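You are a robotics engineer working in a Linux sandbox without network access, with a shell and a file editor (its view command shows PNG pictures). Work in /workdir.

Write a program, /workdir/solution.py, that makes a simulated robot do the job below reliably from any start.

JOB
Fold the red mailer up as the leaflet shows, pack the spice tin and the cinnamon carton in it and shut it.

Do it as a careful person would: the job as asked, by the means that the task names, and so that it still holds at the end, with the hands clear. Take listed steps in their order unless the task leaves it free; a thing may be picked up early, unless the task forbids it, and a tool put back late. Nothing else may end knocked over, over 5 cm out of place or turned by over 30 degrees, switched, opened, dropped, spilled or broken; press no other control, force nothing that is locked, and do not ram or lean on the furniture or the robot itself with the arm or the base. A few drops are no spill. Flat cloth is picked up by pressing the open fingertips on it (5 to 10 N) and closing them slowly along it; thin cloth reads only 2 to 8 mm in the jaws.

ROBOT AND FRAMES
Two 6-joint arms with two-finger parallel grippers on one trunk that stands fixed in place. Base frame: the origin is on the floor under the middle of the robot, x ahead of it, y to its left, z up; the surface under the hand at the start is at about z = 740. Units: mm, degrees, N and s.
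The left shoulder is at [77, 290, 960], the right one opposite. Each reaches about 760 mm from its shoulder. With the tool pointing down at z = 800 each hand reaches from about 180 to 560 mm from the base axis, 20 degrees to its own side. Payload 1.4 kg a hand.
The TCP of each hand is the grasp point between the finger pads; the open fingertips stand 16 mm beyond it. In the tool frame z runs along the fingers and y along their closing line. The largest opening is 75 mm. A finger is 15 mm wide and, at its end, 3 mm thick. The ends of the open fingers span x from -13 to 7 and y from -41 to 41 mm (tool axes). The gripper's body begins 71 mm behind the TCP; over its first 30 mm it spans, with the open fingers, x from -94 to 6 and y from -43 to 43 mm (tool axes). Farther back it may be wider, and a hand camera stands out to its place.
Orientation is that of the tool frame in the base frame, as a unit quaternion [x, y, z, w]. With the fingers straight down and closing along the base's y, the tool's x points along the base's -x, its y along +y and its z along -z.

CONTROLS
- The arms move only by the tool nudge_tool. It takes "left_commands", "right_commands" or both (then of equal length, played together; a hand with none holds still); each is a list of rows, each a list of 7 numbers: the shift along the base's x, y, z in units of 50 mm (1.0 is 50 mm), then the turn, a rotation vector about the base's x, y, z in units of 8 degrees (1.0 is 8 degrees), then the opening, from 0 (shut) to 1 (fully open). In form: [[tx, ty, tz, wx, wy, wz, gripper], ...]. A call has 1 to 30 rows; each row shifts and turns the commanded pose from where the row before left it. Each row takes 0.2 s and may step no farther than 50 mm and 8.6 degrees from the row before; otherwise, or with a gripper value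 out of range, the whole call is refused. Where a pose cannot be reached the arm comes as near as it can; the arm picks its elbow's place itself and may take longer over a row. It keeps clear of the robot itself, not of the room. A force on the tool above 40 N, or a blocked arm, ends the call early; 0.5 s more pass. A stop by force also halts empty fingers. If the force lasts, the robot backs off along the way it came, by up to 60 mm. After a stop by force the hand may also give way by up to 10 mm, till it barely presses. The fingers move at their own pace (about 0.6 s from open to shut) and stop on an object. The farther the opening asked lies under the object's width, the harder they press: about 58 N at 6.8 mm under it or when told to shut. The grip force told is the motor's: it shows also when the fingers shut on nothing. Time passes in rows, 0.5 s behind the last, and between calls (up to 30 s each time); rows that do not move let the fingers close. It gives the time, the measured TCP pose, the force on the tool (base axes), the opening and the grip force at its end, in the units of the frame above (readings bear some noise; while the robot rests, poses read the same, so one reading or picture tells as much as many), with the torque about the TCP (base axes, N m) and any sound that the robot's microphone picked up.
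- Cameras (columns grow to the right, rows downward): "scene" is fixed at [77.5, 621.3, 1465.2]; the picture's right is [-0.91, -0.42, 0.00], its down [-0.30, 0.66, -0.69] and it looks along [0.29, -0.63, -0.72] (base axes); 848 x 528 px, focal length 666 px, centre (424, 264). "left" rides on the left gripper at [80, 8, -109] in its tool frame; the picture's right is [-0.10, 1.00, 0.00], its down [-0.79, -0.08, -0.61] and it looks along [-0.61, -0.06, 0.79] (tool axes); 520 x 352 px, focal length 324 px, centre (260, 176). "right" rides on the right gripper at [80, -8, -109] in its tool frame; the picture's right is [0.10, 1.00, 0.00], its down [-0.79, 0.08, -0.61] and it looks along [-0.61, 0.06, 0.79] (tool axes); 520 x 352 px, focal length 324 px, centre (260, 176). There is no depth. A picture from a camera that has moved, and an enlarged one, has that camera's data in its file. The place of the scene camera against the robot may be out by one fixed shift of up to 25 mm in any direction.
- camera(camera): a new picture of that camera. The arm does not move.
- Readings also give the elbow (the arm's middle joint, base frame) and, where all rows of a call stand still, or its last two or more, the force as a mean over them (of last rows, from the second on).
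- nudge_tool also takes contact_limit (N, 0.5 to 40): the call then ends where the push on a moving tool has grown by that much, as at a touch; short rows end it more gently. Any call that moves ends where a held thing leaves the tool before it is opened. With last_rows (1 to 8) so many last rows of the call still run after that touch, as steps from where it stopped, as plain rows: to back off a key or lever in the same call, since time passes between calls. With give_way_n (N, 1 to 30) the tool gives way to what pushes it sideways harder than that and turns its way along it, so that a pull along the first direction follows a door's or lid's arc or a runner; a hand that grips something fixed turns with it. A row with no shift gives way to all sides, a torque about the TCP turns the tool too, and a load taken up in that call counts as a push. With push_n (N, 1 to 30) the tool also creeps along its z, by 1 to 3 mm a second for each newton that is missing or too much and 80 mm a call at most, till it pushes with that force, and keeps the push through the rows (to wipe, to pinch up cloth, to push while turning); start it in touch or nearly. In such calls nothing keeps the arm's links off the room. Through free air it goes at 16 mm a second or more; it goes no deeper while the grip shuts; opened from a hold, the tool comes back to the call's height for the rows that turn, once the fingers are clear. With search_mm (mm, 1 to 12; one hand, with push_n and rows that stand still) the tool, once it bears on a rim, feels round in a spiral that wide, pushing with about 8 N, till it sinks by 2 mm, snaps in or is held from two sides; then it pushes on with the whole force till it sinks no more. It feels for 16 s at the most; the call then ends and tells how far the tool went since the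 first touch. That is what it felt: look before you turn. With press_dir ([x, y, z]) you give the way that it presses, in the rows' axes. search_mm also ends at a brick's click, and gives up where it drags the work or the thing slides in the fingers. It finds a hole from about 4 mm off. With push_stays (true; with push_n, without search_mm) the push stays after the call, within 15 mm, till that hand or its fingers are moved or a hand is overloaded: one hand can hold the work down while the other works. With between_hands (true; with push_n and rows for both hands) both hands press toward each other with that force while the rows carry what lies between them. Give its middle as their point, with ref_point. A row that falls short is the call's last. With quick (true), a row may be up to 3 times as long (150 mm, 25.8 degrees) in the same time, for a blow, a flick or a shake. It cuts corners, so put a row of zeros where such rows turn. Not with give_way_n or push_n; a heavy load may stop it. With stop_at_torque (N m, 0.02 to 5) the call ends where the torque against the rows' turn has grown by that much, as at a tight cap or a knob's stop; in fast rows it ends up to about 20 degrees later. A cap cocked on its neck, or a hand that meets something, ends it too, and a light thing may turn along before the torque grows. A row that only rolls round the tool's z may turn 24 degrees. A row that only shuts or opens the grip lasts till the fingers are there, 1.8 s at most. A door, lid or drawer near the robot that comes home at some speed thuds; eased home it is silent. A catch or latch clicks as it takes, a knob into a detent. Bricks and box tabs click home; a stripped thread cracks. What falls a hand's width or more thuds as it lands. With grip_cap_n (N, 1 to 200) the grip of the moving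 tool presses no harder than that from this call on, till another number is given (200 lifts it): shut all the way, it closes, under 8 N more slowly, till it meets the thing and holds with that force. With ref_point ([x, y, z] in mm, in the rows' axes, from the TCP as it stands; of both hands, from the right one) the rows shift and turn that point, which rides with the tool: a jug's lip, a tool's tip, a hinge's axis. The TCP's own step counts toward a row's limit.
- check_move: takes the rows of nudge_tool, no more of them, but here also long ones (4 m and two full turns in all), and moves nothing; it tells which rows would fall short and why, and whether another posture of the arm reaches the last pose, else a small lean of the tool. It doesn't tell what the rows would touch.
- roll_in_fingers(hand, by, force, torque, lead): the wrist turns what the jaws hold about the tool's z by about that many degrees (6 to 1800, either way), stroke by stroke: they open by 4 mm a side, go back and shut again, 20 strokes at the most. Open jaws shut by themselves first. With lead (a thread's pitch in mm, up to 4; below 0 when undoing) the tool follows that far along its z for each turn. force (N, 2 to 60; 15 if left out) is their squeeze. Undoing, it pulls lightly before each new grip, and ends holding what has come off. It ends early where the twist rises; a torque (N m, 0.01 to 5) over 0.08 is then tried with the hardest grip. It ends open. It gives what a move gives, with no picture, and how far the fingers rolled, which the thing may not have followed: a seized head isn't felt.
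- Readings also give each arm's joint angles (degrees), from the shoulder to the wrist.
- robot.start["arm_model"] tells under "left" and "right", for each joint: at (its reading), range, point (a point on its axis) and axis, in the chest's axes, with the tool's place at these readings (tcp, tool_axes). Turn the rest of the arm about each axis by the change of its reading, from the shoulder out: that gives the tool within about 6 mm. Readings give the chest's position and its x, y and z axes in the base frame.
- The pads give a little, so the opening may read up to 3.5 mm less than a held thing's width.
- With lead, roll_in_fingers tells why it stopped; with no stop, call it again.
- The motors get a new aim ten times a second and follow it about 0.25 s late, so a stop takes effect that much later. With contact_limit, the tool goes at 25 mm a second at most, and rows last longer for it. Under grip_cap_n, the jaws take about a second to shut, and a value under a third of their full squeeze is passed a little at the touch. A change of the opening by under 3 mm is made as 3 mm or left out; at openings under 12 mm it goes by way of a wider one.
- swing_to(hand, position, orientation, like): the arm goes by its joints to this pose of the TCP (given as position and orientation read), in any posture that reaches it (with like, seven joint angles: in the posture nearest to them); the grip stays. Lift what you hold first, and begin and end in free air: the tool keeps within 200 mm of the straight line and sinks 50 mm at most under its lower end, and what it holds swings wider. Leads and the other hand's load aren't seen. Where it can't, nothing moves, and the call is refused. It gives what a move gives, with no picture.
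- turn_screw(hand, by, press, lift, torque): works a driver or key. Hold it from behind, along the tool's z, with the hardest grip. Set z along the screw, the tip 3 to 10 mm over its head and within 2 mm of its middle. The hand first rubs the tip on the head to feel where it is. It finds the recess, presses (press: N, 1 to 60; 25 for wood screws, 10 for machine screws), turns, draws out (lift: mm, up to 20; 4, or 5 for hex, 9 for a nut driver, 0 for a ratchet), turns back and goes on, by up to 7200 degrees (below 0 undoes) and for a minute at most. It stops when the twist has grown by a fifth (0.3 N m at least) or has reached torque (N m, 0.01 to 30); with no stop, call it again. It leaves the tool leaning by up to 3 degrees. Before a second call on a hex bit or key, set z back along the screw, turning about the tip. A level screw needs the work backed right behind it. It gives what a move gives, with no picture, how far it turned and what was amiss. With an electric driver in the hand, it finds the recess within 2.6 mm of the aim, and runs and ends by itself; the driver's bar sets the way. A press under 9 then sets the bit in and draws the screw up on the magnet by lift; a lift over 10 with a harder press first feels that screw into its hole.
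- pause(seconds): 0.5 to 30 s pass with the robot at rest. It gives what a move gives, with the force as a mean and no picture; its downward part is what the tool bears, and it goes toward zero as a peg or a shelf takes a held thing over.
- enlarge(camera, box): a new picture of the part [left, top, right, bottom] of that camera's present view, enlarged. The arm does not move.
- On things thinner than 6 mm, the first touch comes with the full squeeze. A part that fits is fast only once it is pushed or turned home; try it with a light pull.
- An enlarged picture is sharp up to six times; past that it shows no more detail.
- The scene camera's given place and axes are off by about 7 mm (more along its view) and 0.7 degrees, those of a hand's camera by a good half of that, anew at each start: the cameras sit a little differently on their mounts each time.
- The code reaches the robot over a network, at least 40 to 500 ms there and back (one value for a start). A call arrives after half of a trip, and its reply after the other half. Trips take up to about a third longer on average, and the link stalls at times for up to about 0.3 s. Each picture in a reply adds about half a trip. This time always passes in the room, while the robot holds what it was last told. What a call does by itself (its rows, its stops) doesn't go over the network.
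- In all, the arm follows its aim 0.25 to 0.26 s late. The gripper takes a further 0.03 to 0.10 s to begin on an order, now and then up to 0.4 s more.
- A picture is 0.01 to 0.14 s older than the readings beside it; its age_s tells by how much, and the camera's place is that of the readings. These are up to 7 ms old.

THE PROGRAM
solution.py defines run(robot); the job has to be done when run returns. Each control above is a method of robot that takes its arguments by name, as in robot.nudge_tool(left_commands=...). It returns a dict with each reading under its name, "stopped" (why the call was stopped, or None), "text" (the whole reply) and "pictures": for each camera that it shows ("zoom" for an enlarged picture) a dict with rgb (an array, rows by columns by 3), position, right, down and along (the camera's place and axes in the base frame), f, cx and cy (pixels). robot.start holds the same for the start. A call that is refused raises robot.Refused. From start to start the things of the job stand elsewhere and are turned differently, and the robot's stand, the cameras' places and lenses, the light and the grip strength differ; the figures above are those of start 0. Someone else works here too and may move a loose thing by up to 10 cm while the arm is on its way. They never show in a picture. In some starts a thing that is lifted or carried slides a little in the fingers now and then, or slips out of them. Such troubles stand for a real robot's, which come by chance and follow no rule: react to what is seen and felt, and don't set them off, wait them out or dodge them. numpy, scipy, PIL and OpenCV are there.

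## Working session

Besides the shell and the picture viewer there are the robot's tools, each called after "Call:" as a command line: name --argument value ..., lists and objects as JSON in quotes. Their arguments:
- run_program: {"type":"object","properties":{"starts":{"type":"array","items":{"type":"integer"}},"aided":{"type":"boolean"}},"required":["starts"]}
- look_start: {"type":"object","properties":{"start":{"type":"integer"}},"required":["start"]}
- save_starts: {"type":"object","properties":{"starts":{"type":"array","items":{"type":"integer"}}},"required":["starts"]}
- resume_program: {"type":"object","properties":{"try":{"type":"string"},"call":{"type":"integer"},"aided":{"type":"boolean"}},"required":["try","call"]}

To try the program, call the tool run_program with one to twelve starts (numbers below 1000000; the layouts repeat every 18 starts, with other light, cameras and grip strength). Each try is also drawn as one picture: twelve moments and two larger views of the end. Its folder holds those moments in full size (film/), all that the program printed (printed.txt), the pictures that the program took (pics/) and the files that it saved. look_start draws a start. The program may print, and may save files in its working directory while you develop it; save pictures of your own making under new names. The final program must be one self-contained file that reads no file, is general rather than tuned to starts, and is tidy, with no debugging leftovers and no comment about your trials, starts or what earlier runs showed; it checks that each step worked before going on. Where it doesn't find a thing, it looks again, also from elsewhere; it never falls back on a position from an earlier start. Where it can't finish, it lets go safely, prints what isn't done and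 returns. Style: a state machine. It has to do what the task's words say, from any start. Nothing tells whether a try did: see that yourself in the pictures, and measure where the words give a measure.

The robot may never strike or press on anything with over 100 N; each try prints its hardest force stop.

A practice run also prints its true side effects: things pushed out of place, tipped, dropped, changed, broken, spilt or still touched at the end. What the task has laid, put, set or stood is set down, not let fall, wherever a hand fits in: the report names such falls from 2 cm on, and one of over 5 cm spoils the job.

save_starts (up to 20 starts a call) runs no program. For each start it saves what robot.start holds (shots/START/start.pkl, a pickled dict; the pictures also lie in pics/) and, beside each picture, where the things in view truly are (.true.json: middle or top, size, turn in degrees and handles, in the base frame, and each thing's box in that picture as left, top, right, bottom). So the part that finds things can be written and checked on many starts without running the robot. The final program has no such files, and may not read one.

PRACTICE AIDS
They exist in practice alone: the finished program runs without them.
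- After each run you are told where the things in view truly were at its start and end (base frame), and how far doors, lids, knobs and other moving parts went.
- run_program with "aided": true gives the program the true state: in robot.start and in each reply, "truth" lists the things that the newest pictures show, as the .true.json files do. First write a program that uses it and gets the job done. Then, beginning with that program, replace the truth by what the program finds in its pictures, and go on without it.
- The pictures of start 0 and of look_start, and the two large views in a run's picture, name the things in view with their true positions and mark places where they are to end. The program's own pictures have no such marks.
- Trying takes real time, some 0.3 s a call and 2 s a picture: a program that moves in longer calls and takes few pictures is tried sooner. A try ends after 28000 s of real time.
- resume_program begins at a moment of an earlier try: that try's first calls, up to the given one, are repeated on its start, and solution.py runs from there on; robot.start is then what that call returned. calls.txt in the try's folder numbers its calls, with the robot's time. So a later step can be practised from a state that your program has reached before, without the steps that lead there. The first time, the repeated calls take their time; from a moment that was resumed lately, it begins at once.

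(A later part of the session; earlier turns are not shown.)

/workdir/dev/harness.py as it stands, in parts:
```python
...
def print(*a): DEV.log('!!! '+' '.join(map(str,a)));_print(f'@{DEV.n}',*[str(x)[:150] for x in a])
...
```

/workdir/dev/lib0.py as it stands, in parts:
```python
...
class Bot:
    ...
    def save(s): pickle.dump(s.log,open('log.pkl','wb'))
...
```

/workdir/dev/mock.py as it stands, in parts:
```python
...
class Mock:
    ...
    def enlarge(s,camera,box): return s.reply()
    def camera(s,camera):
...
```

```bash
cd /workdir && sed -n 255,480p src/e_job.py
```

```text
        self.rig.run(self.rise(holder, 90))

    def raise_front(self):
        rig, hand, other = self.rig, "left", "right"
        if self.angle("front") < 40:
            if not self.is_at(self.bench, 28, 9):
                return "centre"
            self.scoop_front(hand, other)
            self.belief.expect_angle("front", 70, 5)
        else:
            rig.run(self.go(hand, self.lookout(hand), raised(front_hold(self.angle("front")), 70), grip=66))
        rig.run(self.go(hand, front_hold(self.angle("front")), push=down(4)).stay(1.0, grip=SHUT))
        require(self.has_card(hand), "the front wall is not in the jaws")
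        rig.run(self.go(hand, front_hold(92), front_hold(104), push=down(5)),
                self.go(other, backed(raised(front_hold(86), 70), 60), self.lookout(other)))
        rig.wait(3)
        self.belief.expect_place(BENCH, 8, 3)
        self.belief.expect_angle("front", 86, 0.5)
        rig.run(self.go(hand, front_hold(86), push=down(3), step=10).to(self.at(hand, front_hold(86)), push=down(18)))
        self.holder = hand
        self.inspect([other], 8, back=(72, 20, 96))

    def fold_ears(self, hand):
        """A fingertip bends both ears of one side well past square."""
        rig = self.rig
        self.hold_front(OTHER[hand])
        if self.angle("back") < 52:
            self.prop_back(hand, 3)
        for wall, end in (("front", -1), ("back", 1)):
            if self.angle(f"{hand} {wall} ear") > 58:
                continue

            def behind(angle, radius=43, gap=4):
                sway = np.interp(angle, (20, 60, 100, 130), (4, 1, 2, 10)) if wall == "back" else 0
                height = np.interp(angle, (10, 60, 110), (17, 26, 30)) if wall == "back" else 31
                swing = np.interp(angle, (10, 120), (10, 42) if wall == "back" else (0, 18))
                hinge, radius = vec(end * HALF_DEPTH + sway, 95, height), radius - 5 * (angle > 110)
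                along, across = vec(-end * sin(angle), cos(angle), 0), vec(end * cos(angle), sin(angle), 0)
                return tip_at(hinge + radius * along + gap * across, flat_hand(57, swing))

            start = behind(0, 40, 36 if wall == "front" else 50)
            path = self.go(hand, pose((0, 60, 30)) @ start, grip=SHUT).to(self.at(hand, start), step=30)
            for angle in (10, 35, 60, 80, 100, 122, 145):
                path.to(self.at(hand, behind(angle)), step=14,
                        push=self.towards(hand, -3 * vec(end * cos(angle), sin(angle), 0)))
            rig.run(path)
            rig.wait(SETTING_TIME)
            blocked = np.linalg.norm(rig.lag(hand)) > 18
            rig.run(self.go(hand, behind(115), behind(85), behind(65, 44, 20),
                            tip_at((end * 10, 185, 50), flat_hand(57, 10))))
            require(not blocked, f"the {hand} {wall} ear does not give")
            self.belief.expect_angle(f"{hand} {wall} ear", 88, 5)
        rig.run(self.go(hand, WALL_VIEW, grip=OPEN))
        self.inspect([hand], back=(66, 20, 96), **{hand + " back ear": (88, -24, 100)})
        folded = self.angle(hand + " back ear") > 58
        rig.run(self.go(hand, self.lookout(hand), grip=SHUT))
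        self.inspect([hand], back=(self.angle("back"), 20, 96))
        return None if folded or self.visits[self.state] > 3 else self.state

    def right_ears(self):
        return self.fold_ears("right")

    def left_ears(self):
        return self.fold_ears("left")

    def prop_back(self, hand, newtons):
        """Pushes the back wall upright."""
        def behind(u, v=85):
            return self.at(hand, tip_at((u, v, 35), flat_hand(67, 2)))

        rig, start = self.rig, np.interp(self.angle("back"), (24, 36, 56), (185, 140, 104))
        rig.run(rig.path(hand).to(raised(behind(60, 205), 50), behind(start, 170), behind(start), grip=SHUT))
        rig.run(rig.path(hand).to(behind(62), step=12, push=self.towards(hand, -newtons * X)).stay(2)
                .to(behind(95), behind(90, 185), raised(behind(30, 205), 40), self.at(hand, self.lookout(hand))))
        self.measure([rig.look(hand)], 6, {"back": (84, 20, 96)})

    def lift_flap(self, hand):
        """The other hand tips the mailer, so that a finger gets under the flat side flap and can swing it up."""
        rig, holder = self.rig, OTHER[hand]
        held, before, sideways = rig.row[holder][0], rig.lag(holder), self.belief.box[:3, 1]
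        tilted = about(self.at(holder, pose((0, HALF_WIDTH, 0)))[:3, 3], SIGN[hand] * self.belief.box[:3, 0], 10) @ held
        rig.run(rig.path(holder).to(held, push=down(3)).to(tilted, turn=3, push=down(3)),
                self.go(hand, astride(246, 110, 45), astride(246, 30, 45), grip=SHUT)
                .to(self.at(hand, astride(244, 12, 45)), step=10))
        rig.run(self.go(hand, astride(203, 12, 48), step=12))
        rig.run(rig.path(holder).to(held, turn=3, push=down(3)).to(held, push=down(18)))
        self.belief.expect_place(self.belief.place + sideways * (sideways @ (before - rig.lag(holder))), 3, 1)
        path = rig.path(hand)
        for angle, opening in ((15, 0), (30, 0), (45, 0), (62, 58), (78, 58), (92, 58)):
            path.to(self.at(hand, astride(HALF_WIDTH + 105 * cos(angle), 105 * sin(angle), 50, opening)),
                    step=12, grip=opening, push=self.towards(hand, 2.5 * vec(0, -sin(angle), cos(angle))))
        rig.run(path)

    def catch_flap(self, hand):
        """Takes a side flap that stands curled between the open jaws and pushes its outer wall upright."""
        path = self.go(hand, astride(175, 150, 55, OPEN), astride(170, 94, 55, OPEN), grip=OPEN)
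        path.to(self.at(hand, astride(95, 94, 55, OPEN)), step=15)
        self.rig.run(path.to(self.at(hand, astride(60, 101, 55, OPEN)), step=8, push=self.towards(hand, -3 * Y)))

    def roll_wall(self, hand, curl):
        """One finger rolls the flap over the ears, the other keeps the outer wall upright; then the tabs go home."""
        rig = self.rig

        def jaws(*where):
            return self.at(hand, astride(*where))

        path = rig.path(hand)
        for roll, lean, opening, newtons in (
                (22, 56, 58, 4), (45, 56, 59, 5), (68, 46, 59, 5), (90, 32, 57, 4), (106, 25, 53, 4),
                (122, 17, 46, 4), (137, 9, 38, 3), (152, 2, 29, 2), (163, 2, 20, 0), (172, 5, 13, 0)):
            v, z = vec(95, 66) + 44 * vec(-sin(roll), cos(roll)) + 4 * vec(cos(roll), sin(roll))
            if curl < 60 or roll > 60:
                push = -newtons * (roll > curl - 15) * vec(0, cos(min(roll, 90)), sin(min(roll, 90)))
                path.to(jaws(v, z, lean, opening), step=6, turn=4, grip=opening, push=self.towards(hand, push))
            if roll in (45, 90, 122, 152):
                rig.run(path)
                path = rig.path(hand)
        rig.run(path.to(jaws(90, 25, 7, 9), turn=3, grip=SHUT).stay(1.2))
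        if rig.width(hand) > 13:
            rig.run(rig.path(hand).to(jaws(90, 27, 13, 9), turn=3).stay(0.8))
        rig.try_run(rig.path(hand).to(jaws(91, 26, 0, 9), turn=3, push=down(12)), grip_cap_n=32)
        for lean in (-7, -14, -20):
            rig.try_run(rig.path(hand).to(jaws(91, 26, lean, 9 - 0.4 * lean), turn=3, push=down(12)).stay(0.4))
        rig.run(rig.path(hand).to(jaws(91, 28, -20, 17), grip=36).stay(0.6).to(jaws(79, 30, 0, 36), turn=4)
                .to(jaws(78, 110, 0, 36), step=30), grip_cap_n=200)

    def seat_wall(self, hand):
        """Presses on the top of a side wall, to push its tabs right into their slots."""
        self.rig.run(self.press(hand, tip_at((8, 94, HEIGHT + CARD), edge_hand(-1, 14)), 20).stay(0.6))
        self.rig.run(self.rise(hand, 60))

    def wall_stands(self, hand):
        """Looks along a side wall, which springs outward unless its tabs hold it."""
        self.rig.run(self.go(hand, WALL_VIEW, grip=OPEN))
        view = self.rig.look(hand)
        self.belief.scan_angle([view], hand + " outer", np.arange(0, 93, 4.0))
        if self.angle(hand + " outer") < 72:
            self.measure([view], 8, {})
            return False
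        for crease in side_flap(hand) + [hand + " front ear", hand + " back ear"]:
            self.belief.expect_angle(crease, 90, 0.3)
        return True

    def lock_wall(self, hand):
        """The left wall comes first, while the front and the back wall can still give."""
        self.hold_front(OTHER[hand], 86 if hand == "left" else 88)
        clicks, tries = self.rig.clicks, self.visits[self.state]
        if tries == 1 or not self.wall_stands(hand):
            if hand == "left":
                self.prop_back(hand, 6)
            curl = self.angle(hand + " top") + self.angle(hand + " inner")
            if curl < 60:
                self.lift_flap(hand)
            else:
                self.catch_flap(hand)
            self.roll_wall(hand, curl)
            for crease in side_flap(hand):
                self.belief.expect_angle(crease, 90 if self.rig.clicks > clicks else 50, 5)
            if not self.wall_stands(hand):
                return self.state
        self.seat_wall(hand)
        return None if self.rig.clicks > clicks or tries > 3 else self.state

    def left_wall(self):
        return self.lock_wall("left")

    def right_wall(self):
        if self.lock_wall("right"):
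            return "right_wall"
        self.release_front()
        self.belief.expect_angle("front", 90, 1)
        self.belief.expect_angle("back", 89, 1)
        self.look_over()
        return None

    def square_up(self):
        """Draws the open box back to the bench by its front wall, where it has been pushed away."""
        if not self.is_at(BENCH, 24, 6):
            self.take_lookouts()
            self.hold_front(nearer_hand(self.belief.place), 90)
            self.release_front()
            self.look_over(shift=12)

    # ------------------------------------------------------------ packing

    def extent(self, ware, place):
        """The least and the greatest u and v that a pack takes up in the mailer."""
        corners = apply(inv(self.belief.box), ware.solid(place)[0])[:, :2]
        return corners.min(0), corners.max(0)

    def put_in(self, hand, ware, place):
        """Takes a pack, from the table or from a wrong place in the mailer, and sets it down on the floor.

        The tin goes to the middle. The carton goes behind it, and is let go before a finger wedges the tin forward.
        """
        rig, other = self.rig, OTHER[hand]
        depth, gap = (3, 0) if ware is TIN else (42, 10)

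        def holding(u, z, v=4):
            return self.at(hand, pose((u, v, z), rot(Y, -clear_of_lid(u)) @ rot(Z, -90)) @ grasp(lean))

        rig.run(self.swing(other, self.at(other, self.lookout(other)), grip=OPEN))
        self.inspect([other], 8)
        rig.run(self.go(other, pose(120 * Y) @ self.lookout(other)))
        if self.is_inside(place):
            lean, (u, _, heading) = 14, self.in_mailer(place)
            flat = laid((*place[:2], self.belief.place[2] + heading - 180 * (hand == "left")), CARD + 2) @ grasp(lean)
            rig.run(rig.path(hand).to(holding(0, 105, 30), grip=ware.width + 14))
            self.take(hand, ware, about(flat[:3, 3], self.belief.box[:3, 1], -clear_of_lid(u)) @ flat, ware.width + 14)
        else:
            place, lean, _ = self.grip_for(hand, place)
            self.take(hand, ware, laid(place) @ grasp(lean))
            self.carry(self.swing(hand, holding(-20, 24, 250), step=25))
            self.carry(rig.path(hand).to(holding(-10, 92, 190), holding(0, 92), step=30))
        self.carry(rig.path(hand).to(holding(0.8 * depth, 50), holding(depth, 22 + gap), step=10))
        height = CARD + gap + max(rig.lag(hand)[2], 0) + ware.width / 2 * sin(clear_of_lid(depth))
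        self.set_down(holding(depth, height), 5)
        self.set_in.add(ware.name)
        rig.run(rig.path(hand).to(holding(0, 110, 30), self.at(hand, self.lookout(hand))))

    def slide(self, hand, start, shift, newtons):
        """Shut fingertips come down at a point in the mailer and move level from there, pressing with this force."""
        def tip(u, v, z):
            return self.at(hand, tip_at((u, SIGN[hand] * v, z), edge_hand(14, clear_of_lid(u))))

        rig, end = self.rig, start + (*shift, 0)
```

```bash
cd /workdir && python3 - <<'E'
from PIL import Image, ImageDraw
names=['116_left','117_right','126_left','127_right','138_left','140_right','148_left','149_right','153_left','170_left','180_right','191_right']
W,H=520,352
im=Image.new('RGB',(W*3,H*4))
for i,n in enumerate(names):
    p=Image.open(f'runs/096_start209/pics/{n}.png').convert('RGB'); d=ImageDraw.Draw(p); d.text((5,5),n,fill='yellow')
    im.paste(p,((i%3)*W,(i//3)*H))
im.save('/tmp/m.png')
E
```

```text
(no output)
```

View /tmp/m.png

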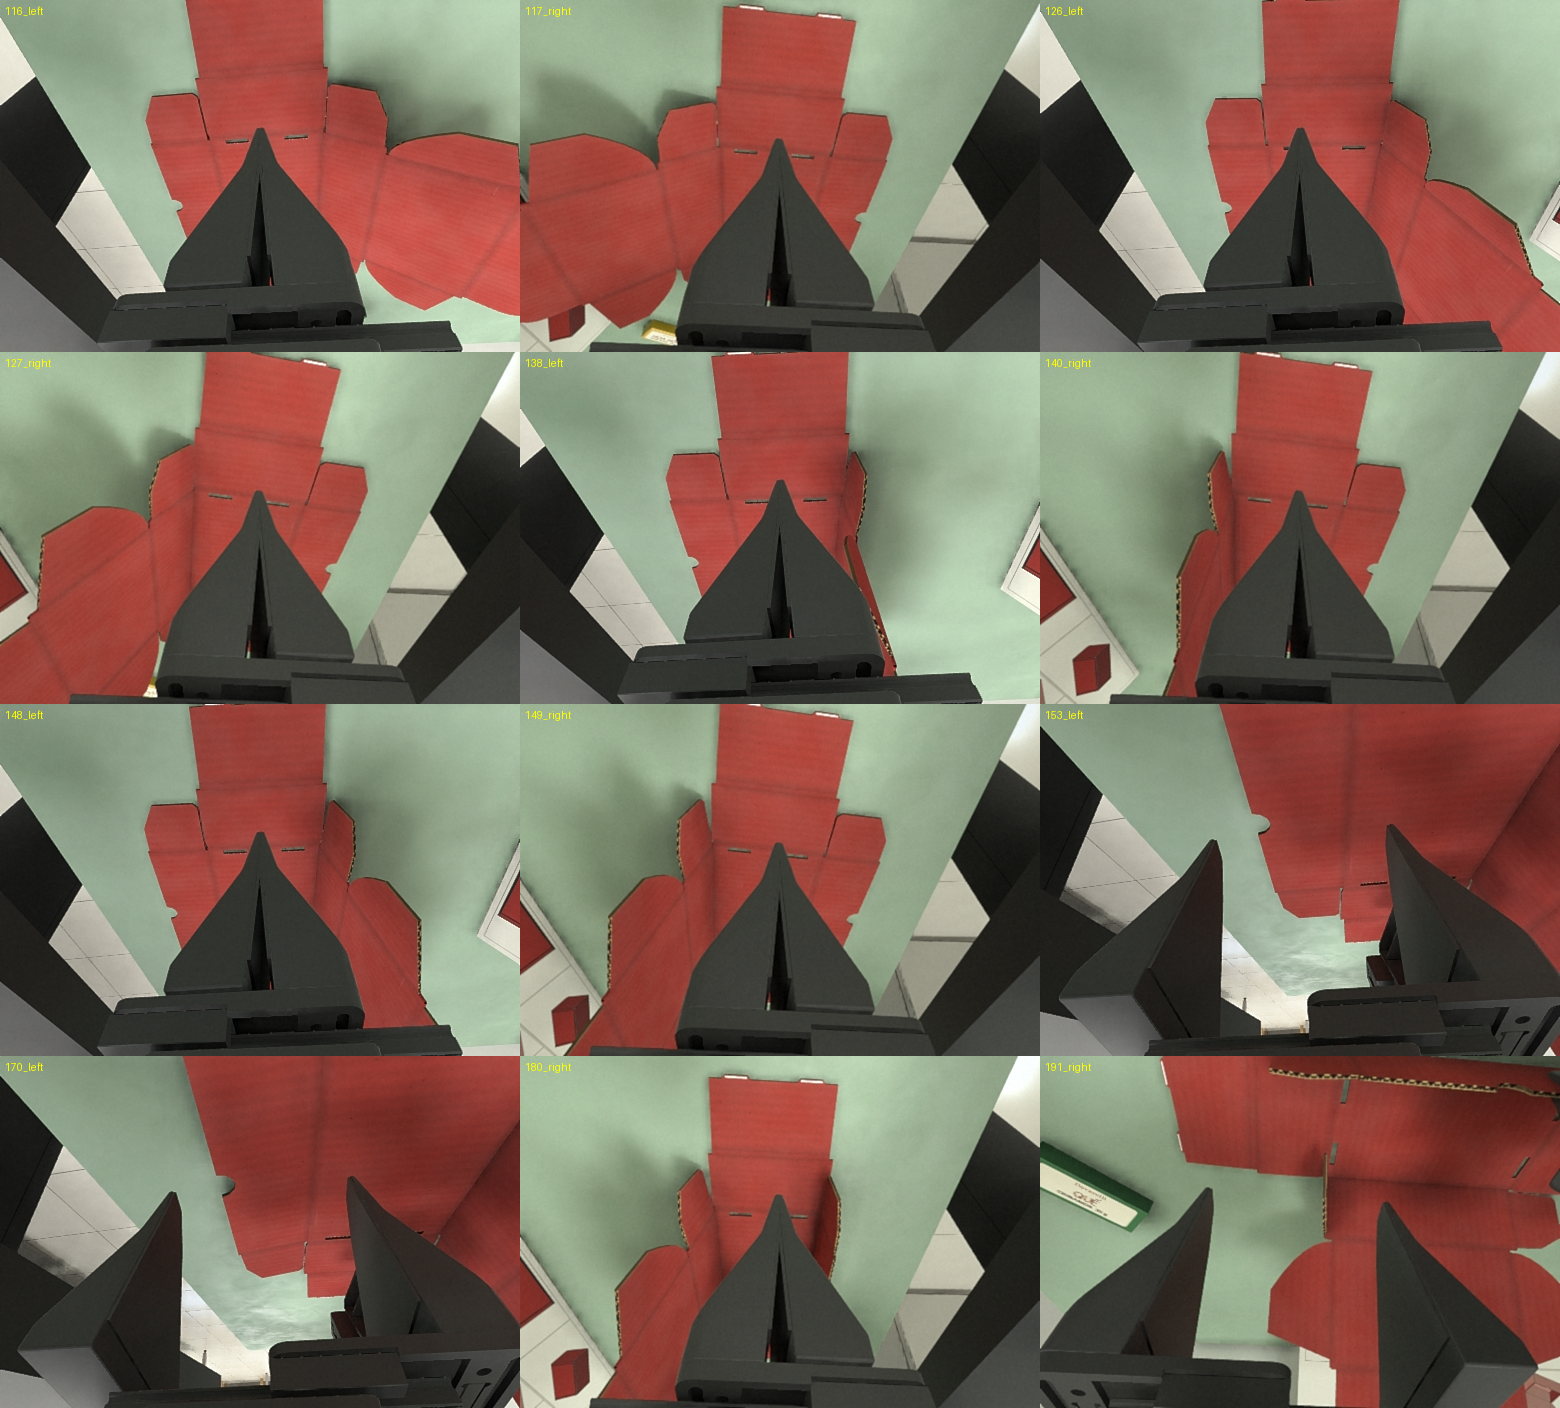

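```bash
cd /workdir && sed -n 140,166p runs/096_start209/calls.txt | cut -c1-260; echo; ls runs/096_start209/pics | grep png | sed -n 50,200p | tr '\n' ' '
```

```text
140 265.4 s camera
141 272.3 s nudge_tool
142 274.1 s nudge_tool
143 276.3 s nudge_tool
144 278.8 s nudge_tool
145 281.4 s nudge_tool
146 283.4 s nudge_tool
147 287.0 s pause
148 289.2 s nudge_tool
149 289.3 s camera
150 296.3 s nudge_tool
151 297.3 s nudge_tool
152 301.9 s pause
153 303.7 s nudge_tool
154 308.8 s nudge_tool
155 313.4 s pause
156 315.4 s nudge_tool
157 317.6 s nudge_tool
158 317.7 s camera
159 321.1 s nudge_tool
160 321.2 s camera
161 325.6 s nudge_tool
162 327.2 s nudge_tool
163 330.7 s nudge_tool
164 337.3 s nudge_tool
165 338.1 s nudge_tool
166 342.7 s pause

254_right.png 256_right.png 269_right.png 271_right.png 284_right.png 286_right.png 299_right.png 301_right.png 314_right.png 316_right.png 329_right.png 331_right.png 344_right.png 346_right.png 358_right.png 360_right.png 373_right.png 375_right.png 389_right.png 391_right.png 403_right.png 406_right.png 419_right.png 
```

```bash
cd /workdir && cat src/d_hands.py | sed -n 1,330p
```

```text
# ---------------------------------------------------------------- hand poses
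# Poses in the mailer's frame are written for the left hand; `sided` mirrors them for the right.

BENCH = vec(385, 0, 0)
FLIP = np.diag([1.0, -1, 1, 1])
ROUND_THE_LID = vec(0, 110, 30)
SETTING_TIME = 4


def sided(hand, T):
    return T if hand == "left" else FLIP @ T @ FLIP


def flat_hand(lean, swing=0.0, forward=0.0):
    """Fingers closing along v, camera to the front; tipped to the front, leant out, then swung round to the front."""
    return rot(Z, swing) @ rot(X, -lean) @ rot(Y, -forward) @ DOWN


def edge_hand(lean, forward=0.0):
    """Fingers closing along u and camera to the side; leant out to the side, then to the front."""
    return rot(Y, -forward) @ rot(X, -lean) @ frame(-Z, Y)


def overhand(lean):
    """Like edge_hand, but with the camera on the inner side, where the fingers have their straight edge."""
    return edge_hand(lean) @ rot(Z, 180)


def tip_at(point, rotation, tip=TIP):
    return pose(np.asarray(point, float) - rotation @ tip, rotation)


LID_VIEW = tip_at((10, 150, 230), edge_hand(22))
WALL_VIEW = tip_at((-50, 125, 150), flat_hand(0, 0, 10))


def finger(rotation, direction, opening=OPEN):
    """The tip, in the tool's frame, of the finger that lies farther in this direction."""
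    return TIP + np.sign(rotation[:, 1] @ direction) * opening / 2 * Y


def standing(u, v, rotation):
    """The pose with the fingertips' lower corner on the card."""
    return tip_at((u, v, CARD), rotation, vec(0.5 - 5.5 * np.sign(rotation[2, 0]), 0, TIP[2]))


def front_hold(angle, radius=26):
    """The pose that pinches the front wall, standing at this angle, with the fingertips this far from its crease."""
    return about(vec(-HALF_DEPTH, 0, CARD / 2), Y, angle - 90) @ tip_at((-HALF_DEPTH, 58, radius), edge_hand(30))


def astride(v, z, lean, opening=SHUT):
    """The pose for work on a side wall, given by where the inner fingertip is."""
    rotation = flat_hand(lean, 0, 22)
    return tip_at((-22, v, z), rotation, finger(rotation, -Y, opening))


def upright_by(angle):
    """The direction that is tipped by this angle from straight up toward the front."""
    return vec(-sin(angle), 0, cos(angle))


def on_lid(angle, radius, v, out=CARD / 2):
    """A point on the outside of the lid, lowered by this angle, this far from its hinge."""
    return vec(HALF_DEPTH, v, HEIGHT + CARD / 2) + radius * upright_by(angle) + out * upright_by(angle - 90)


def lid_press(lid, radius, forward=-8, opening=OPEN):
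    """The pose in which the rear one of the open fingers lies on the lid."""
    rotation = edge_hand(35, forward)
    return tip_at(on_lid(lid, radius, -5), rotation, finger(rotation, X, opening) + 4 * X)


def raised(T, height):
    return pose(height * Z) @ T


def backed(T, distance):
    """The pose drawn back along the fingers."""
    return T @ pose(-distance * Z)


def down(newtons):
    return -newtons * Z


def laid(place, height=0.0):
    return pose((*place[:2], TABLE + height), rot(Z, place[2]))


def grasp(lean):
    """The pose, in a pack's frame, that holds it across its middle, leaning toward the camera's side."""
    return tip_at((0, 0, 11), flat_hand(0, 0, lean))


def clear_of_lid(u):
    """How far a hand that reaches into the mailer at u has to lean to the front to clear the upright lid."""
    return np.degrees(np.arcsin(np.clip((u + 28) / 190, 0, 0.5)))


def bearing(hand, place):
    """The direction, in degrees, in which this arm reaches out to a place."""
    return np.degrees(np.arctan2(place[1] - SIGN[hand] * 300, place[0] - 60))


def nearer_hand(place):
    return "left" if place[1] > 0 else "right"


def easiest(options, ease, enough=10):
    """The first option that is easy enough, or else the one that comes nearest to that."""
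    return max(options, key=lambda option: min(ease(option), enough))


def wing_reach(place):
    """For the flat blank at this place: the hand nearer to a wing, how far it tips back there, and the room left."""
    def ease(tip_back):
        return min(room(hand, laid(place) @ sided(hand, tip_at((190, 110, 12), flat_hand(-rock, 0, tip_back))))
                   for rock in (0, 22))

    wings = {side: apply(laid(place), (190, SIGN[side] * 143, 0))[:2] for side in HANDS}
    hand = min(HANDS, key=lambda side: np.linalg.norm(wings[side] - (77, SIGN[side] * 290)))
    return hand, easiest((5, 12, 20), ease, 6), max(map(ease, (5, 12, 20)))


def handiness(place):
    """Above 0 where the flat blank has a wing within reach and leaves both hands room in front of the trunk."""
    return min(wing_reach(place)[2] - 5, (place[0] - 215 * abs(sin(place[2])) - 230) / 2)


# ---------------------------------------------------------------- moves and looks that the steps share

class Hands:
    def __init__(self, robot):
        self.rig = Rig(robot)
        self.holder = self.load = None
        self.last_seen, self.set_in = {}, set()

    @property
    def belief(self):
        return self.rig.belief

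    @property
    def is_box(self):
        return bool(self.angle("front") > 80 and self.angle("right outer") > 80)

    def angle(self, crease):
        return self.belief.angles[crease]

    def at(self, hand, T):
        return self.belief.box @ sided(hand, T)

    def towards(self, hand, direction):
        return self.belief.box[:3, :3] @ (vec(1, SIGN[hand], 1) * direction)

    def room(self, hand, *poses):
        return min(room(hand, self.at(hand, T)) for T in poses)

    def gap(self, hand, *poses):
        """How far poses of the base frame keep from the box, once that stands."""
        return min(gap_to_box(hand, T, self.belief.box) for T in poses) if self.is_box else np.inf

    def ease(self, hand, *poses):
        return min(self.gap(hand, *poses) / 2, *[room(hand, T) for T in poses])

    def unturned(self, hand):
        """The turn that takes most of the mailer's heading out of a hand's pose."""
        return rot(Z, -0.6 * SIGN[hand] * self.belief.place[2])

    def is_at(self, place, shift, turn):
        miss = self.belief.place - place
        return np.hypot(*miss[:2]) < shift and abs(miss[2]) < turn

    def has_card(self, hand):
        return 0.8 < self.rig.width(hand) < 8

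    def go(self, hand, *poses, **options):
        return self.rig.path(hand).to(*[self.at(hand, T) for T in poses], **options)

    def swing(self, hand, goal, **options):
        """The path to a pose in the base frame that rolls the wrist the way its joint can go, and keeps off the box."""
        def route(aside):
            a, b = pose(aside) @ start, pose(aside) @ goal
            _, _, axes, angles = arm_posture(hand, a)
            roll = arm_posture(hand, b)[3][5] - angles[5]
            half_way = [pose((a + b)[:3, 3] / 2, rot(axes[5], roll / 2) @ a[:3, :3])] * int(abs(roll) > 110)
            stops = [a, *half_way, b, goal] if aside.any() else [*half_way, goal]
            return self.rig.path(hand).to(*stops, **options)

        start = self.rig.row[hand][0]
        direct, enough = route(np.zeros(3)), min(self.gap(hand, start, goal) - 4, 12)
        if self.gap(hand, *direct.poses) >= enough:
            return direct
        detours = [route(vec(0, SIGN[hand] * out, up)) for out in (50, 100, 150) for up in (0, 50)]
        routes = [direct] + [path for path in detours if min(room(hand, T) for T in path.poses) > 0]
        return easiest(routes, lambda path: self.gap(hand, *path.poses), enough)

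    def press(self, hand, T, newtons, grip=SHUT):
        """The path that comes down gently on the card at T and presses on it."""
        return (self.go(hand, raised(T, 70), grip=grip).to(self.at(hand, raised(T, 12)))
                .to(self.at(hand, raised(T, -2)), step=5).to(self.at(hand, T), push=down(newtons)))

    def braced(self, path):
        """Plays one hand's path while the other, which holds the mailer, counters its sideways push."""
        T, opening, force = self.rig.row[OTHER[path.hand]]
        rows = [(T, opening, force * Z - push * (1, 1, 0)) for _, _, push in path.rows]
        self.rig.run(path, Path(OTHER[path.hand], rows[-1], rows))

    def rise(self, hand, height):
        path = self.rig.path(hand)
        return path.to(path.last[0]).to(raised(path.last[0], height))

    def let_go(self, hand):
        """Opens a hand a little and draws it back along its fingers, then up."""
        rig = self.rig
        rig.relax(hand, rig.row[hand][1])
        start = rig.row[hand][0]
        rig.try_run(rig.path(hand).stay(0.4).stay(0.6, grip=min(rig.width(hand) + 14, OPEN)), grip_cap_n=200)
        if start[2, 3] < TABLE + 190:
            ways = [[backed(start, back), raised(backed(start, back), up)]
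                    for back in (70, 35, 0) for up in (90, 50, 20)]
            rig.try_run(rig.path(hand).to(*easiest(ways, lambda way: min(room(hand, T) for T in way), 2), step=20))

    # ------------------------------------------------------------ the mailer

    def lookout(self, hand):
        """The pose beside the mailer in which a hand is out of the way and its camera sees all of it."""
        options = [tip_at((-nearer, 215, 160), self.unturned(hand) @ edge_hand(4)) for nearer in (0, 30, 60, 90)]
        return easiest(options, lambda T: self.room(hand, T), 8)

    def take_lookouts(self, grip=OPEN):
        self.rig.run(*[self.swing(hand, self.at(hand, self.lookout(hand)), grip=grip) for hand in HANDS])

    def measure(self, views, shift, expected):
        """Fits the mailer's place and the creases named, each given as (expected, least, most). Tells if it fits."""
        belief, before = self.belief, (self.belief.state.copy(), self.belief.cov.copy())
        creases = {name.replace("_", " "): angles for name, angles in expected.items()}
        for name, (angle, _, _) in creases.items():
            belief.expect_angle(name, angle, 5)
        belief.expect_place(belief.place, min(shift, 40), min(shift / 3, 10))
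        if shift > 40:
            belief.expect_place(belief.search_place(views, belief.place, shift, 54), 40, 10)
        for _ in range(2 if creases else 1):
            if 8 < shift <= 40:
                belief.expect_place(belief.search_place(views, belief.place, 42, 18), 6, 2)
            for name, (_, least, most) in creases.items():
                belief.scan_angle(views, name, np.arange(least, most + 1, 4.0))
        views = sorted(views, key=lambda view: -(view.card > 0).sum())
        counts = [shift > 40 and belief.fit(view, belief.search_place([view], belief.place, 42, 6))
                  or belief.fit(view) for view in views]
        if max(counts) > 25:
            return True
        belief.state, belief.cov = before
        for view in views:
            belief.aim_view(view)
        return False

    def inspect(self, hands=HANDS, shift=6, **expected):
        views = [self.rig.look(hand) for hand in hands]
        require(self.measure(views, shift, expected) or self.measure(views, 30, expected),
                "the mailer is not where it should be")

    def look_over(self, **options):
        self.take_lookouts(SHUT)
        self.inspect(**options)

    def look_at_lid(self, **expected):
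        self.rig.run(*[self.go(hand, LID_VIEW, grip=OPEN) for hand in HANDS])
        self.inspect(shift=12, **expected)

    def overview(self, x=340, y=140, yaw=0, z=975, middle=0):
        """Takes both hands high over the table and gives their pictures."""
        rig = self.rig
        rig.run(*[self.swing(hand, pose((x, middle + SIGN[hand] * y, z), flat_hand(0, SIGN[hand] * yaw)), grip=OPEN)
                  for hand in HANDS])
        return [rig.look(hand) for hand in HANDS]

    def calibrate(self):
        """A good fit of the blank in a hand's picture shows how far that arm truly stands from where it reads."""
        belief, unsure = self.belief, set(HANDS)
        for x, yaw in ((295, -25), (280, 0), (310, -50)):
            for view in self.overview(x, 115, yaw, 955, np.clip(belief.place[1], -90, 90)):
                if belief.fit(view, belief.search_place([view], belief.place, 56, 12)) > 70:
                    unsure.discard(view.camera)
            if not unsure:
                return
        raise Snag("a hand's camera gets no good view of the blank")

    def find_mailer(self, **expected):
        for viewpoint in ((340, 140), (290, 150, -20), (330, 260, -60)):
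            if self.measure(self.overview(*viewpoint) + [self.rig.look("scene")], 224, expected):
                return
        raise Snag("the mailer is nowhere to be seen")

    def hold_front(self, hand, angle=86):
        """Pinches the front wall upright and presses the mailer down on the bench; the other hand then lets go."""
        rig, belief, before = self.rig, self.belief, self.holder
        if before == hand:
            return
        first = min(self.angle("front"), angle)
        above = pose(80 * upright_by(90 - first)) @ front_hold(first)
        rig.run(self.go(hand, *[pose(ROUND_THE_LID) @ above] * self.is_box, above, grip=40)
                .to(self.at(hand, front_hold(first)), step=25).stay(1.0, grip=SHUT))
        require(self.has_card(hand), "the front wall is not in the jaws")
        if before is None and not (first > 80 and self.is_at(BENCH, 12, 3)):
            rig.run(self.go(hand, front_hold(angle), push=down(4)))
            belief.expect_place(BENCH, 8, 3)
            belief.expect_angle("front", angle, 0.5)
            rig.run(self.go(hand, front_hold(angle), push=down(3), step=10, turn=3))
        rig.run(self.go(hand, front_hold(angle), push=down(18)))
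        self.release_front()
        self.holder = hand

    def release_front(self):
        if self.holder:
            path, self.holder = self.rig.path(self.holder), None
            path.to(path.last[0]).stay(0.6, grip=40).to(raised(path.last[0], 80))
            self.rig.run(path.to(pose(self.towards(path.hand, ROUND_THE_LID) * self.is_box) @ path.last[0]))

    def prise(self, hand, flap, edge, outward, camera_side, tip_back, most):
        """One open finger pins the card, the other pinches a flap's edge and rocks it up; it stays a little raised."""
        rig, gap = self.rig, 6
        upright = rot(np.cross(Z, camera_side), tip_back) @ frame(-Z, camera_side)
        pin, bite = edge + (gap - OPEN) * outward + CARD * Z, OPEN - gap

        def rocked(angle, opening=OPEN):
            return tip_at(pin, rot(np.cross(outward, Z), angle) @ upright, finger(upright, -outward, opening) + 4 * X)
```

```bash
cd /workdir && cat > solution.py <<'E'
def run(robot):
    s = robot.start
    for k, v in s.items():
        if k not in ("pictures", "text", "arm_model", "truth"):
            print(k, v)
    for c in ("scene", "right", "left"):
        r = robot.camera(camera=c)
    for t in r.get("truth", []):
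        print(t)
    robot.enlarge(camera="scene", box=[250, 100, 600, 380])
E
cat src/c_motion.py
```

```text
# ---------------------------------------------------------------- moving the arms

class Snag(Exception):
    """A step did not go as planned."""


def require(condition, otherwise):
    if not condition:
        raise Snag(otherwise)


STIFFNESS = vec(80, 80, 80, 20, 15, 10)
FRICTION = vec(0.12, 0.5, 0.4, 0.2, 0.28, 0.2)
OPEN, SHUT = 75.0, 0.0
TIP = vec(2, 0, 16)


def row_size(a, b):
    return vec(np.linalg.norm(b[:3, 3] - a[:3, 3]), np.linalg.norm(turn_between(a, b)))


class Path:
    """Rows for one hand: the true pose wanted, the opening, and the force that the fingertips are to exert."""

    def __init__(self, hand, last, rows=()):
        self.hand, self.last, self.rows = hand, last, list(rows)

    @property
    def poses(self):
        return [row[0] for row in self.rows]

    def to(self, *poses, step=42, turn=7.5, grip=None, push=(0, 0, 0)):
        for goal in poses:
            start, opening, force = self.last
            count = int(np.ceil(max(*row_size(start, goal) / (step, turn), np.linalg.norm(force - push) / 4, 1)))
            self.rows += [(blend(start, goal, share), opening if grip is None else grip, force + share * (push - force))
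                          for share in np.arange(1, count + 1) / count]
            self.last = self.rows[-1]
        return self

    def stay(self, seconds, grip=None):
        self.last = (self.last[0], self.last[1] if grip is None else grip, self.last[2])
        self.rows += [self.last] * int(round(seconds / 0.2))
        return self


class Rig:
    """The two arms and their cameras, driven in true poses."""

    def __init__(self, robot):
        self.robot, self.reading = robot, dict(robot.start)
        self.belief = Belief({hand: inv(self.read(hand)) @ self.view(hand).told for hand in HANDS})
        self.aim, self.row, self.sense, self.clicks = {}, {}, {}, 0
        for hand in HANDS:
            self.restart(hand, self.width(hand))

    def restart(self, hand, opening):
        """Takes the motors' aim to be where the hand stands, as it is at the start and after a stop."""
        self.aim[hand], self.sense[hand] = self.read(hand), np.zeros(6)
        self.relax(hand, opening)

    def relax(self, hand, opening):
        """Lets the next path begin where the hand stands, with no force."""
        self.row[hand] = (self.tool(hand), opening, np.zeros(3))

    def call(self, control, **arguments):
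        reply = getattr(self.robot, control)(**arguments)
        self.clicks += str(reply.get("heard")).count("click")
        self.reading.update(reply)
        return reply

    def read(self, hand):
        return pose(self.reading[hand + "_position"],
                    Rotation.from_quat(self.reading[hand + "_orientation"]).as_matrix())

    def tool(self, hand):
        return self.belief.true_tool(hand, self.read(hand))

    def width(self, hand):
        return self.reading[hand + "_gripper_width"]

    def lag(self, hand):
        """From where the fingertips are to where they should be."""
        return apply(self.row[hand][0], TIP) - apply(self.tool(hand), TIP)

    def view(self, camera):
        return View(camera, self.reading["pictures"][camera])

    def true_up(self, hand):
        """In free air a hand stands where it is told to, so a clear miss is an error in what its aim is taken to be."""
        read, wanted, aim = self.read(hand), self.belief.reading_for(hand, self.row[hand][0]), self.aim[hand]
        if (row_size(read, wanted) > (4.5, 1.5)).any():
            actual = pose((aim + read - wanted)[:3, 3], read[:3, :3] @ wanted[:3, :3].T @ aim[:3, :3])
            self.aim[hand] = blend(aim, actual, 0.8)

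    def look(self, camera):
        self.call("camera", camera=camera)
        if camera in HANDS:
            self.true_up(camera)
        view = self.view(camera)
        self.belief.aim_view(view)
        return view

    def path(self, hand):
        return Path(hand, self.row[hand])

    def aims(self, hand, rows):
        """The motors' aims for these rows, offset so that the soft joints overcome friction and exert the force."""
        aims, sense = [], self.sense[hand]
        before = arm_posture(hand, self.belief.reading_for(hand, self.row[hand][0]))[3]
        for goal, _, force in rows:
            aim = self.belief.reading_for(hand, goal)
            _, points, axes, angles = arm_posture(hand, aim)
            sense, before = np.clip(sense + (angles - before) / 0.35, -1, 1), angles
            torques = (axes * np.cross(apply(aim, TIP) - points, force)).sum(1) / 1000
            offsets = np.degrees(torques / STIFFNESS) + FRICTION * sense
            for point, axis, offset in reversed(list(zip(points, axes, offsets))):
                aim = about(point, axis, offset) @ aim
            if arm_posture(hand, aim)[0] < -7:
                raise Snag(f"the {hand} hand cannot reach {np.round(goal[:3, 3])}")
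            aims.append((aim, sense))
        return aims

    def steps(self, rows):
        """The rows cut into steps that nudge_tool takes: for each the number of its row and the aims at its end."""
        plans = {hand: self.aims(hand, rows[hand]) for hand in rows}
        steps, before = [], dict(self.aim)
        for number in range(len(next(iter(rows.values())))):
            aims = {hand: plans[hand][number][0] for hand in rows}
            parts = 1 + int(max(np.max(row_size(before[hand], aims[hand]) / (49.5, 8.5)) for hand in rows))
            steps += [(number, {hand: blend(before[hand], aims[hand], part / parts) for hand in rows})
                      for part in range(1, parts + 1)]
            before = aims
        return steps, plans

    def send(self, steps, rows, options):
        """One call of nudge_tool. Gives its reply, and how many of the steps it began."""
        before, commands = dict(self.aim), {hand: [] for hand in rows}
        for number, aims in steps:
            for hand, aim in aims.items():
                commands[hand].append([*(aim - before[hand])[:3, 3] / 50, *turn_between(before[hand], aim) / 8,
                                       rows[hand][number][1] / OPEN])
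            before = aims
        commands = {hand + "_commands": np.array(commands[hand]).tolist() for hand in rows}
        reply = self.call("nudge_tool", **commands, **options)
        short = {hand: str(reply[key]) for key in reply for hand in rows if key.startswith(hand + " hand out of reach")}
        row = re.search(r"row (\d+)", reply["stopped"] or "".join(short.values()))
        count = min(int(row[1]), len(steps)) if row else len(steps)
        before = steps[count - 2][1] if count > 1 else dict(self.aim)
        number, aims = steps[count - 1]
        self.aim.update(aims)
        self.row.update({hand: rows[hand][number] for hand in rows})
        for hand, text in short.items():
            missing = vec(*re.search(r"short by ([\d.]+) mm and ([\d.]+) deg", text).groups())
            shares = 1 - np.minimum(missing / (row_size(before[hand], aims[hand]) + 1e-6), 1)
            self.aim[hand] = pose(blend(before[hand], aims[hand], shares[0])[:3, 3],
                                  blend(before[hand], aims[hand], shares[1])[:3, :3])
            goal = [aims[hand] for row, aims in steps if row == number][-1]
            if (row_size(self.aim[hand], goal) > (16, 10)).any():
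                raise Snag(f"the {hand} hand falls short: {text}")
        return reply, count

    def run(self, *paths, carrying=False, **options):
        """Plays the paths together. Card that springs out of the jaws is no reason to stop; a lost load is."""
        length = max(len(path.rows) for path in paths)
        rows = {path.hand: path.rows + [path.last] * (length - len(path.rows)) for path in paths}
        while length:
            steps, plans = self.steps(rows)
            reply, count = self.send(steps[:30], rows, options)
            done = steps[count - 1][0] + 1
            self.sense.update({hand: plans[hand][done - 1][1] for hand in rows})
            if count < len(steps) and count == 30:
                done = steps[count][0]
            if reply["stopped"]:
                done -= 1
                rows = {hand: rows.get(hand, [self.row[hand]] * length) for hand in HANDS}
                for hand in HANDS:
                    self.restart(hand, self.row[hand][1])
                if carrying or "held thing" not in reply["stopped"]:
                    raise Snag(f"a move ended early: {reply['stopped']}")
            rows, length = {hand: rest[done:] for hand, rest in rows.items()}, length - done

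    def try_run(self, path, **options):
        """Plays a path that may well end early; the other hand then takes up its hold again."""
        hold = self.path(OTHER[path.hand]).stay(0.2)
        try:
            self.run(path, **options)
        except Snag:
            self.run(hold)

    def wait(self, seconds):
        self.call("pause", seconds=seconds)
```

Call:
resume_program --try "096_start209" --call 152 --aided true

```text
start 209: the program ran to its end; ended at 303 s after 4 calls; force stops 0; side effects: parcel front is still touched; parcel right front ear is still touched; picture: runs/098_start209/film.png
truly, at the start (base frame, mm): red mailer middle [355.0, 100.0, 741.0], turned -99.0 degrees; spice tin middle [597.0, 327.0, 750.0], turned 117.0 degrees; red mailer inside top [359.0, 100.0, 743.0], turned -99.0 degrees; cinnamon carton middle [456.0, -301.0, 750.0], turned 80.0 degrees; red mailer right inner wall middle [322.0, -99.0, 741.0], turned to 0.0 degrees (shut 90.0, open 0.0); red mailer right wall top middle [328.0, -64.0, 741.0], turned to 0.0 degrees (shut 90.0, open 0.0); red mailer right front ear middle [247.0, -5.0, 741.0], turned to -0.0 degrees (shut 90.0, open 0.0); red mailer right outer wall middle [334.0, -29.0, 741.0], turned to -0.0 degrees (shut 90.0, open 0.0); red mailer right back ear middle [425.0, -34.0, 741.0], turned to 0.0 degrees (shut 90.0, open 0.0); red mailer front wall middle [265.0, 115.0, 741.0], turned to 0.0 degrees (shut 90.0, open 0.0); red mailer left inner wall middle [388.0, 300.0, 741.0], turned to 0.0 degrees (shut 90.0, open 0.0); red mailer back wall middle [446.0, 86.0, 741.0], turned to -0.0 degrees (shut 90.0, open 0.0); red mailer left wall top middle [382.0, 265.0, 741.0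], turned to 0.0 degrees (shut 90.0, open 0.0); red mailer right lid wing middle [517.0, -39.0, 741.0], turned to 0.0 degrees (shut 90.0, open 0.0); red mailer left front ear middle [286.0, 235.0, 741.0], turned to -0.0 degrees (shut 90.0, open 0.0); red mailer left outer wall middle [377.0, 230.0, 741.0], turned to -0.0 degrees (shut 90.0, open 0.0)
truly, at the end (base frame, mm): red mailer middle [397.0, 11.0, 742.0], turned -90.0 degrees; spice tin middle [584.0, 372.0, 750.0], turned 147.0 degrees; red mailer inside top [401.0, 11.0, 743.0], turned -90.0 degrees; cinnamon carton middle [488.0, -325.0, 750.0], turned 50.0 degrees; red mailer right front ear middle [332.0, -110.0, 772.0], turned to -2.5 degrees (shut 90.0, open 0.0); red mailer front wall middle [334.0, 12.0, 774.0], turned to 83.6 degrees (shut 90.0, open 0.0); red mailer left front ear middle [335.0, 133.0, 772.0], turned to 0.0 degrees (shut 90.0, open 0.0); red mailer right outer wall middle [396.0, -120.0, 742.0], turned to 0.0 degrees (shut 90.0, open 0.0); red mailer right wall top middle [395.0, -156.0, 742.0], turned to -0.4 degrees (shut 90.0, open 0.0); red mailer left outer wall middle [398.0, 142.0, 742.0], turned to 0.5 degrees (shut 90.0, open 0.0); red mailer right back ear middle [467.0, -110.0, 771.0], turned to -10.0 degrees (shut 90.0, open 0.0); red mailer right inner wall middle [395.0, -191.0, 742.0], turned to 0.3 degrees (shut 90.0, open 0.0); red mailer left wall top middle [398.0, 178.0, 742.0], turned to 0.1 degrees (shut 90.0, open 0.0); red mailer back wall middle [464.0, 11.0, 773.0], turned to 75.2 degrees (shut 90.0, open 0.0); red mailer left back ear middle [467.0, 132.0, 771.0], turned to -6.6 degrees (shut 90.0, open 0.0); red mailer right lid wing middle [486.0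, -101.0, 861.0], turned to 0.1 degrees (shut 90.0, open 0.0)
truly, parts that move: red mailer right inner wall turns from 90 (shut) to 0 (open) degrees: 0 at the start, 0 to 0.6 on the way, 0.3 at the end; red mailer right wall top turns from 90 (shut) to 0 (open) degrees: 0 at the start, -0.6 to 0.3 on the way, -0.4 at the end; red mailer right front ear turns from 90 (shut) to 0 (open) degrees: -0 at the start, -2.5 to 10.5 on the way, -2.5 at the end; red mailer right outer wall turns from 90 (shut) to 0 (open) degrees: -0 at the start, -0 to 0.6 on the way, 0 at the end; red mailer right back ear turns from 90 (shut) to 0 (open) degrees: 0 at the start, -23.7 to 0 on the way, -10 at the end; red mailer front wall turns from 90 (shut) to 0 (open) degrees: 0 at the start, 0 to 102.9 on the way, 83.6 at the end; red mailer left inner wall turns from 90 (shut) to 0 (open) degrees: 0 at the start, 0 to 0.1 on the way, -0 at the end; red mailer back wall turns from 90 (shut) to 0 (open) degrees: -0 at the start, -0.1 to 146.2 on the way, 75.2 at the end
': 0, 'foot_top_z': [740.0, 760.0]}
{'name': 'red mailer right front ear', 'centre': [332.0, -110.0, 772.0], 'handles': [[332.0, -130.0, 768.0]], 'moves': 'turns', 'axis': [-0.11, 0.0, 0.99], 'pivot': [333.0, -83.0, 775.0], 'now': -2.5, 'shut_open': [90.0, 0.0]}
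{'name': 'red mailer front wall', 'centre': [334.0, 12.0, 774.0], 'moves': 'turns', 'axis': [0.01, 1.0, 0.0], 'pivot': [338.0, 12.0, 741.0], 'now': 83.6, 'shut_open': [90.0, 0.0]}
{'name': 'red mailer left front ear', 'centre': [335.0, 133.0, 772.0], 'handles': [[336.0, 153.0, 769.0]], 'moves': 'turns', 'axis': [0.11, 0.0, -0.99], 'pivot': [335.0, 106.0, 775.0], 'now': 0.0, 'shut_open': [90.0, 0.0]}
{'name': 'red mailer right outer wall', 'centre': [396.0, -120.0, 742.0], 'moves': 'turns', 'axis': [-1.0, 0.01, 0.0], 'pivot': [396.0, -87.0, 742.0], 'now': 0.0, 'shut_open': [90.0, 0.0]}
{'name': 'red mailer right wall top', 'centre': [395.0, -156.0, 742.0], 'moves': 'turns', 'axis': [-1.0, 0.01, 0.0], 'pivot': [395.0, -152.0, 742.0], 'now': -0.4, 'shut_open': [90.0, 0.0]}
{'name': 'red mailer left outer wall', 'centre': [398.0, 142.0, 742.0], 'moves': 'turns', 'axis': [1.0, -0.01, 0.0], 'pivot': [397.0, 109.0, 741.0], 'now': 0.5, 'shut_open': [90.0, 0.0]}
{'name': 'red mailer right back ear', 'centre': [467.0, -110.0, 771.0], 'handles': [[469.0, -131.0, 766.0]], 'moves': 'turns', 'axis': [-0.25, 0.0, -0.97], 'pivot': [463.0, -84.0, 774.0], 'now': -10.0, 'shut_open': [90.0, 0.0]}
{'name': 'red mailer right inner wall', 'centre': [395.0, -191.0, 742.0], 'handles': [[395.0, -215.0, 742.0]], 'moves': 'turns', 'axis': [-1.0, 0.01, 0.0], 'pivot': [395.0, -159.0, 742.0], 'now': 0.3, 'shut_open': [90.0, 0.0]}
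{'name': 'red mailer left wall top', 'centre': [398.0, 178.0, 742.0], 'moves': 'turns', 'axis': [1.0, -0.01, 0.0], 'pivot': [398.0, 174.0, 742.0], 'now': 0.1, 'shut_open': [90.0, 0.0]}
{'name': 'red mailer back wall', 'centre': [464.0, 11.0, 773.0], 'moves': 'turns', 'axis': [-0.01, -1.0, 0.0], 'pivot': [456.0, 11.0, 742.0], 'now': 75.2, 'shut_open': [90.0, 0.0]}
{'name': 'red mailer left back ear', 'centre': [467.0, 132.0, 771.0], 'handles': [[469.0, 152.0, 766.0]], 'moves': 'turns', 'axis': [0.25, 0.0, 0.97], 'pivot': [465.0, 105.0, 774.0], 'now': -6.6, 'shut_open': [90.0, 0.0]}
{'name': 'red mailer right lid wing', 'centre': [486.0, -101.0, 861.0], 'handles': [[489.0, -125.0, 872.0]], 'moves': 'turns', 'axis': [-0.25, 0.0, -0.97], 'pivot': [485.0, -77.0, 858.0], 'now': 0.1, 'shut_open': [90.0, 0.0]}
```

```bash
cd /workdir && cp /tmp/final_096.py solution.py; head -24 runs/098_start209/printed.txt | cut -c1-200; ls runs/098_start209/pics
```

```text
stopped None
time_s 301.9
left_position [328.2, 56.3, 782.2]
left_orientation [0.698, 0.664, -0.138, 0.229]
left_wrist_force [0.4, 0.4, 14.4]
left_mean force [1.19, 0.43, 15.01]
left_ft_torque [0.1, -0.08, -0.05]
left_gripper_width 2.1
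left_finger_force 59.0
left_joint angles [38.8, 22.1, 0.0, 130.9, 1.7, 71.2, -49.8]
left_elbow [152.9, 225.0, 1205.2]
right_position [356.0, -68.7, 776.8]
right_orientation [0.137, 0.868, 0.475, 0.049]
right_wrist_force [2.5, 0.3, -2.3]
right_mean force [2.37, -0.63, -1.9]
right_ft_torque [0.01, 0.01, 0.09]
right_gripper_width 0.0
right_finger_force 43.2
right_joint angles [15.5, 39.7, 0.0, 135.7, -33.4, 43.6, 50.2]
right_elbow [241.9, -250.0, 1163.1]
chest position [-0.2, 0.0, 959.9]
chest axes [[1.0, 0.0, 0.0002], [0.0, 1.0, 0.0], [-0.0002, 0.0, 1.0]]
{'name': 'red mailer', 'centre': [397.0, 11.0, 742.0], 'size': [196.0, 118.0, 3.0], 'yaw': -90.0, 'tilt': 0, 'foot_top_z': [740.0, 743.0]}
{'name': 'spice tin', 'centre': [584.0, 372.0, 750.0], 'size': [85.0, 52.0, 20.0], 'yaw': 147.0, 'tilt': 0, 'foot_top_z': [740.0, 760.0]}
186_scene.json
186_scene.png
187_right.json
187_right.png
188_left.json
188_left.png
189_zoom.json
189_zoom.png
```

```bash
cd /workdir && python3 - <<'E'
from PIL import Image, ImageDraw
d='runs/098_start209/pics/'
im=Image.new('RGB',(1400,1100))
im.paste(Image.open(d+'187_right.png').convert('RGB').resize((700,474)),(0,0))
im.paste(Image.open(d+'188_left.png').convert('RGB').resize((700,474)),(700,0))
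z=Image.open(d+'189_zoom.png').convert('RGB'); print(z.size)
im.paste(z.resize((int(z.width*620/z.height),620)),(0,478))
im.paste(Image.open('runs/096_start209/pics/193_right.png').convert('RGB'),(860,500))
im.save('/tmp/m.png')
E
```

```text
(848, 528)
```

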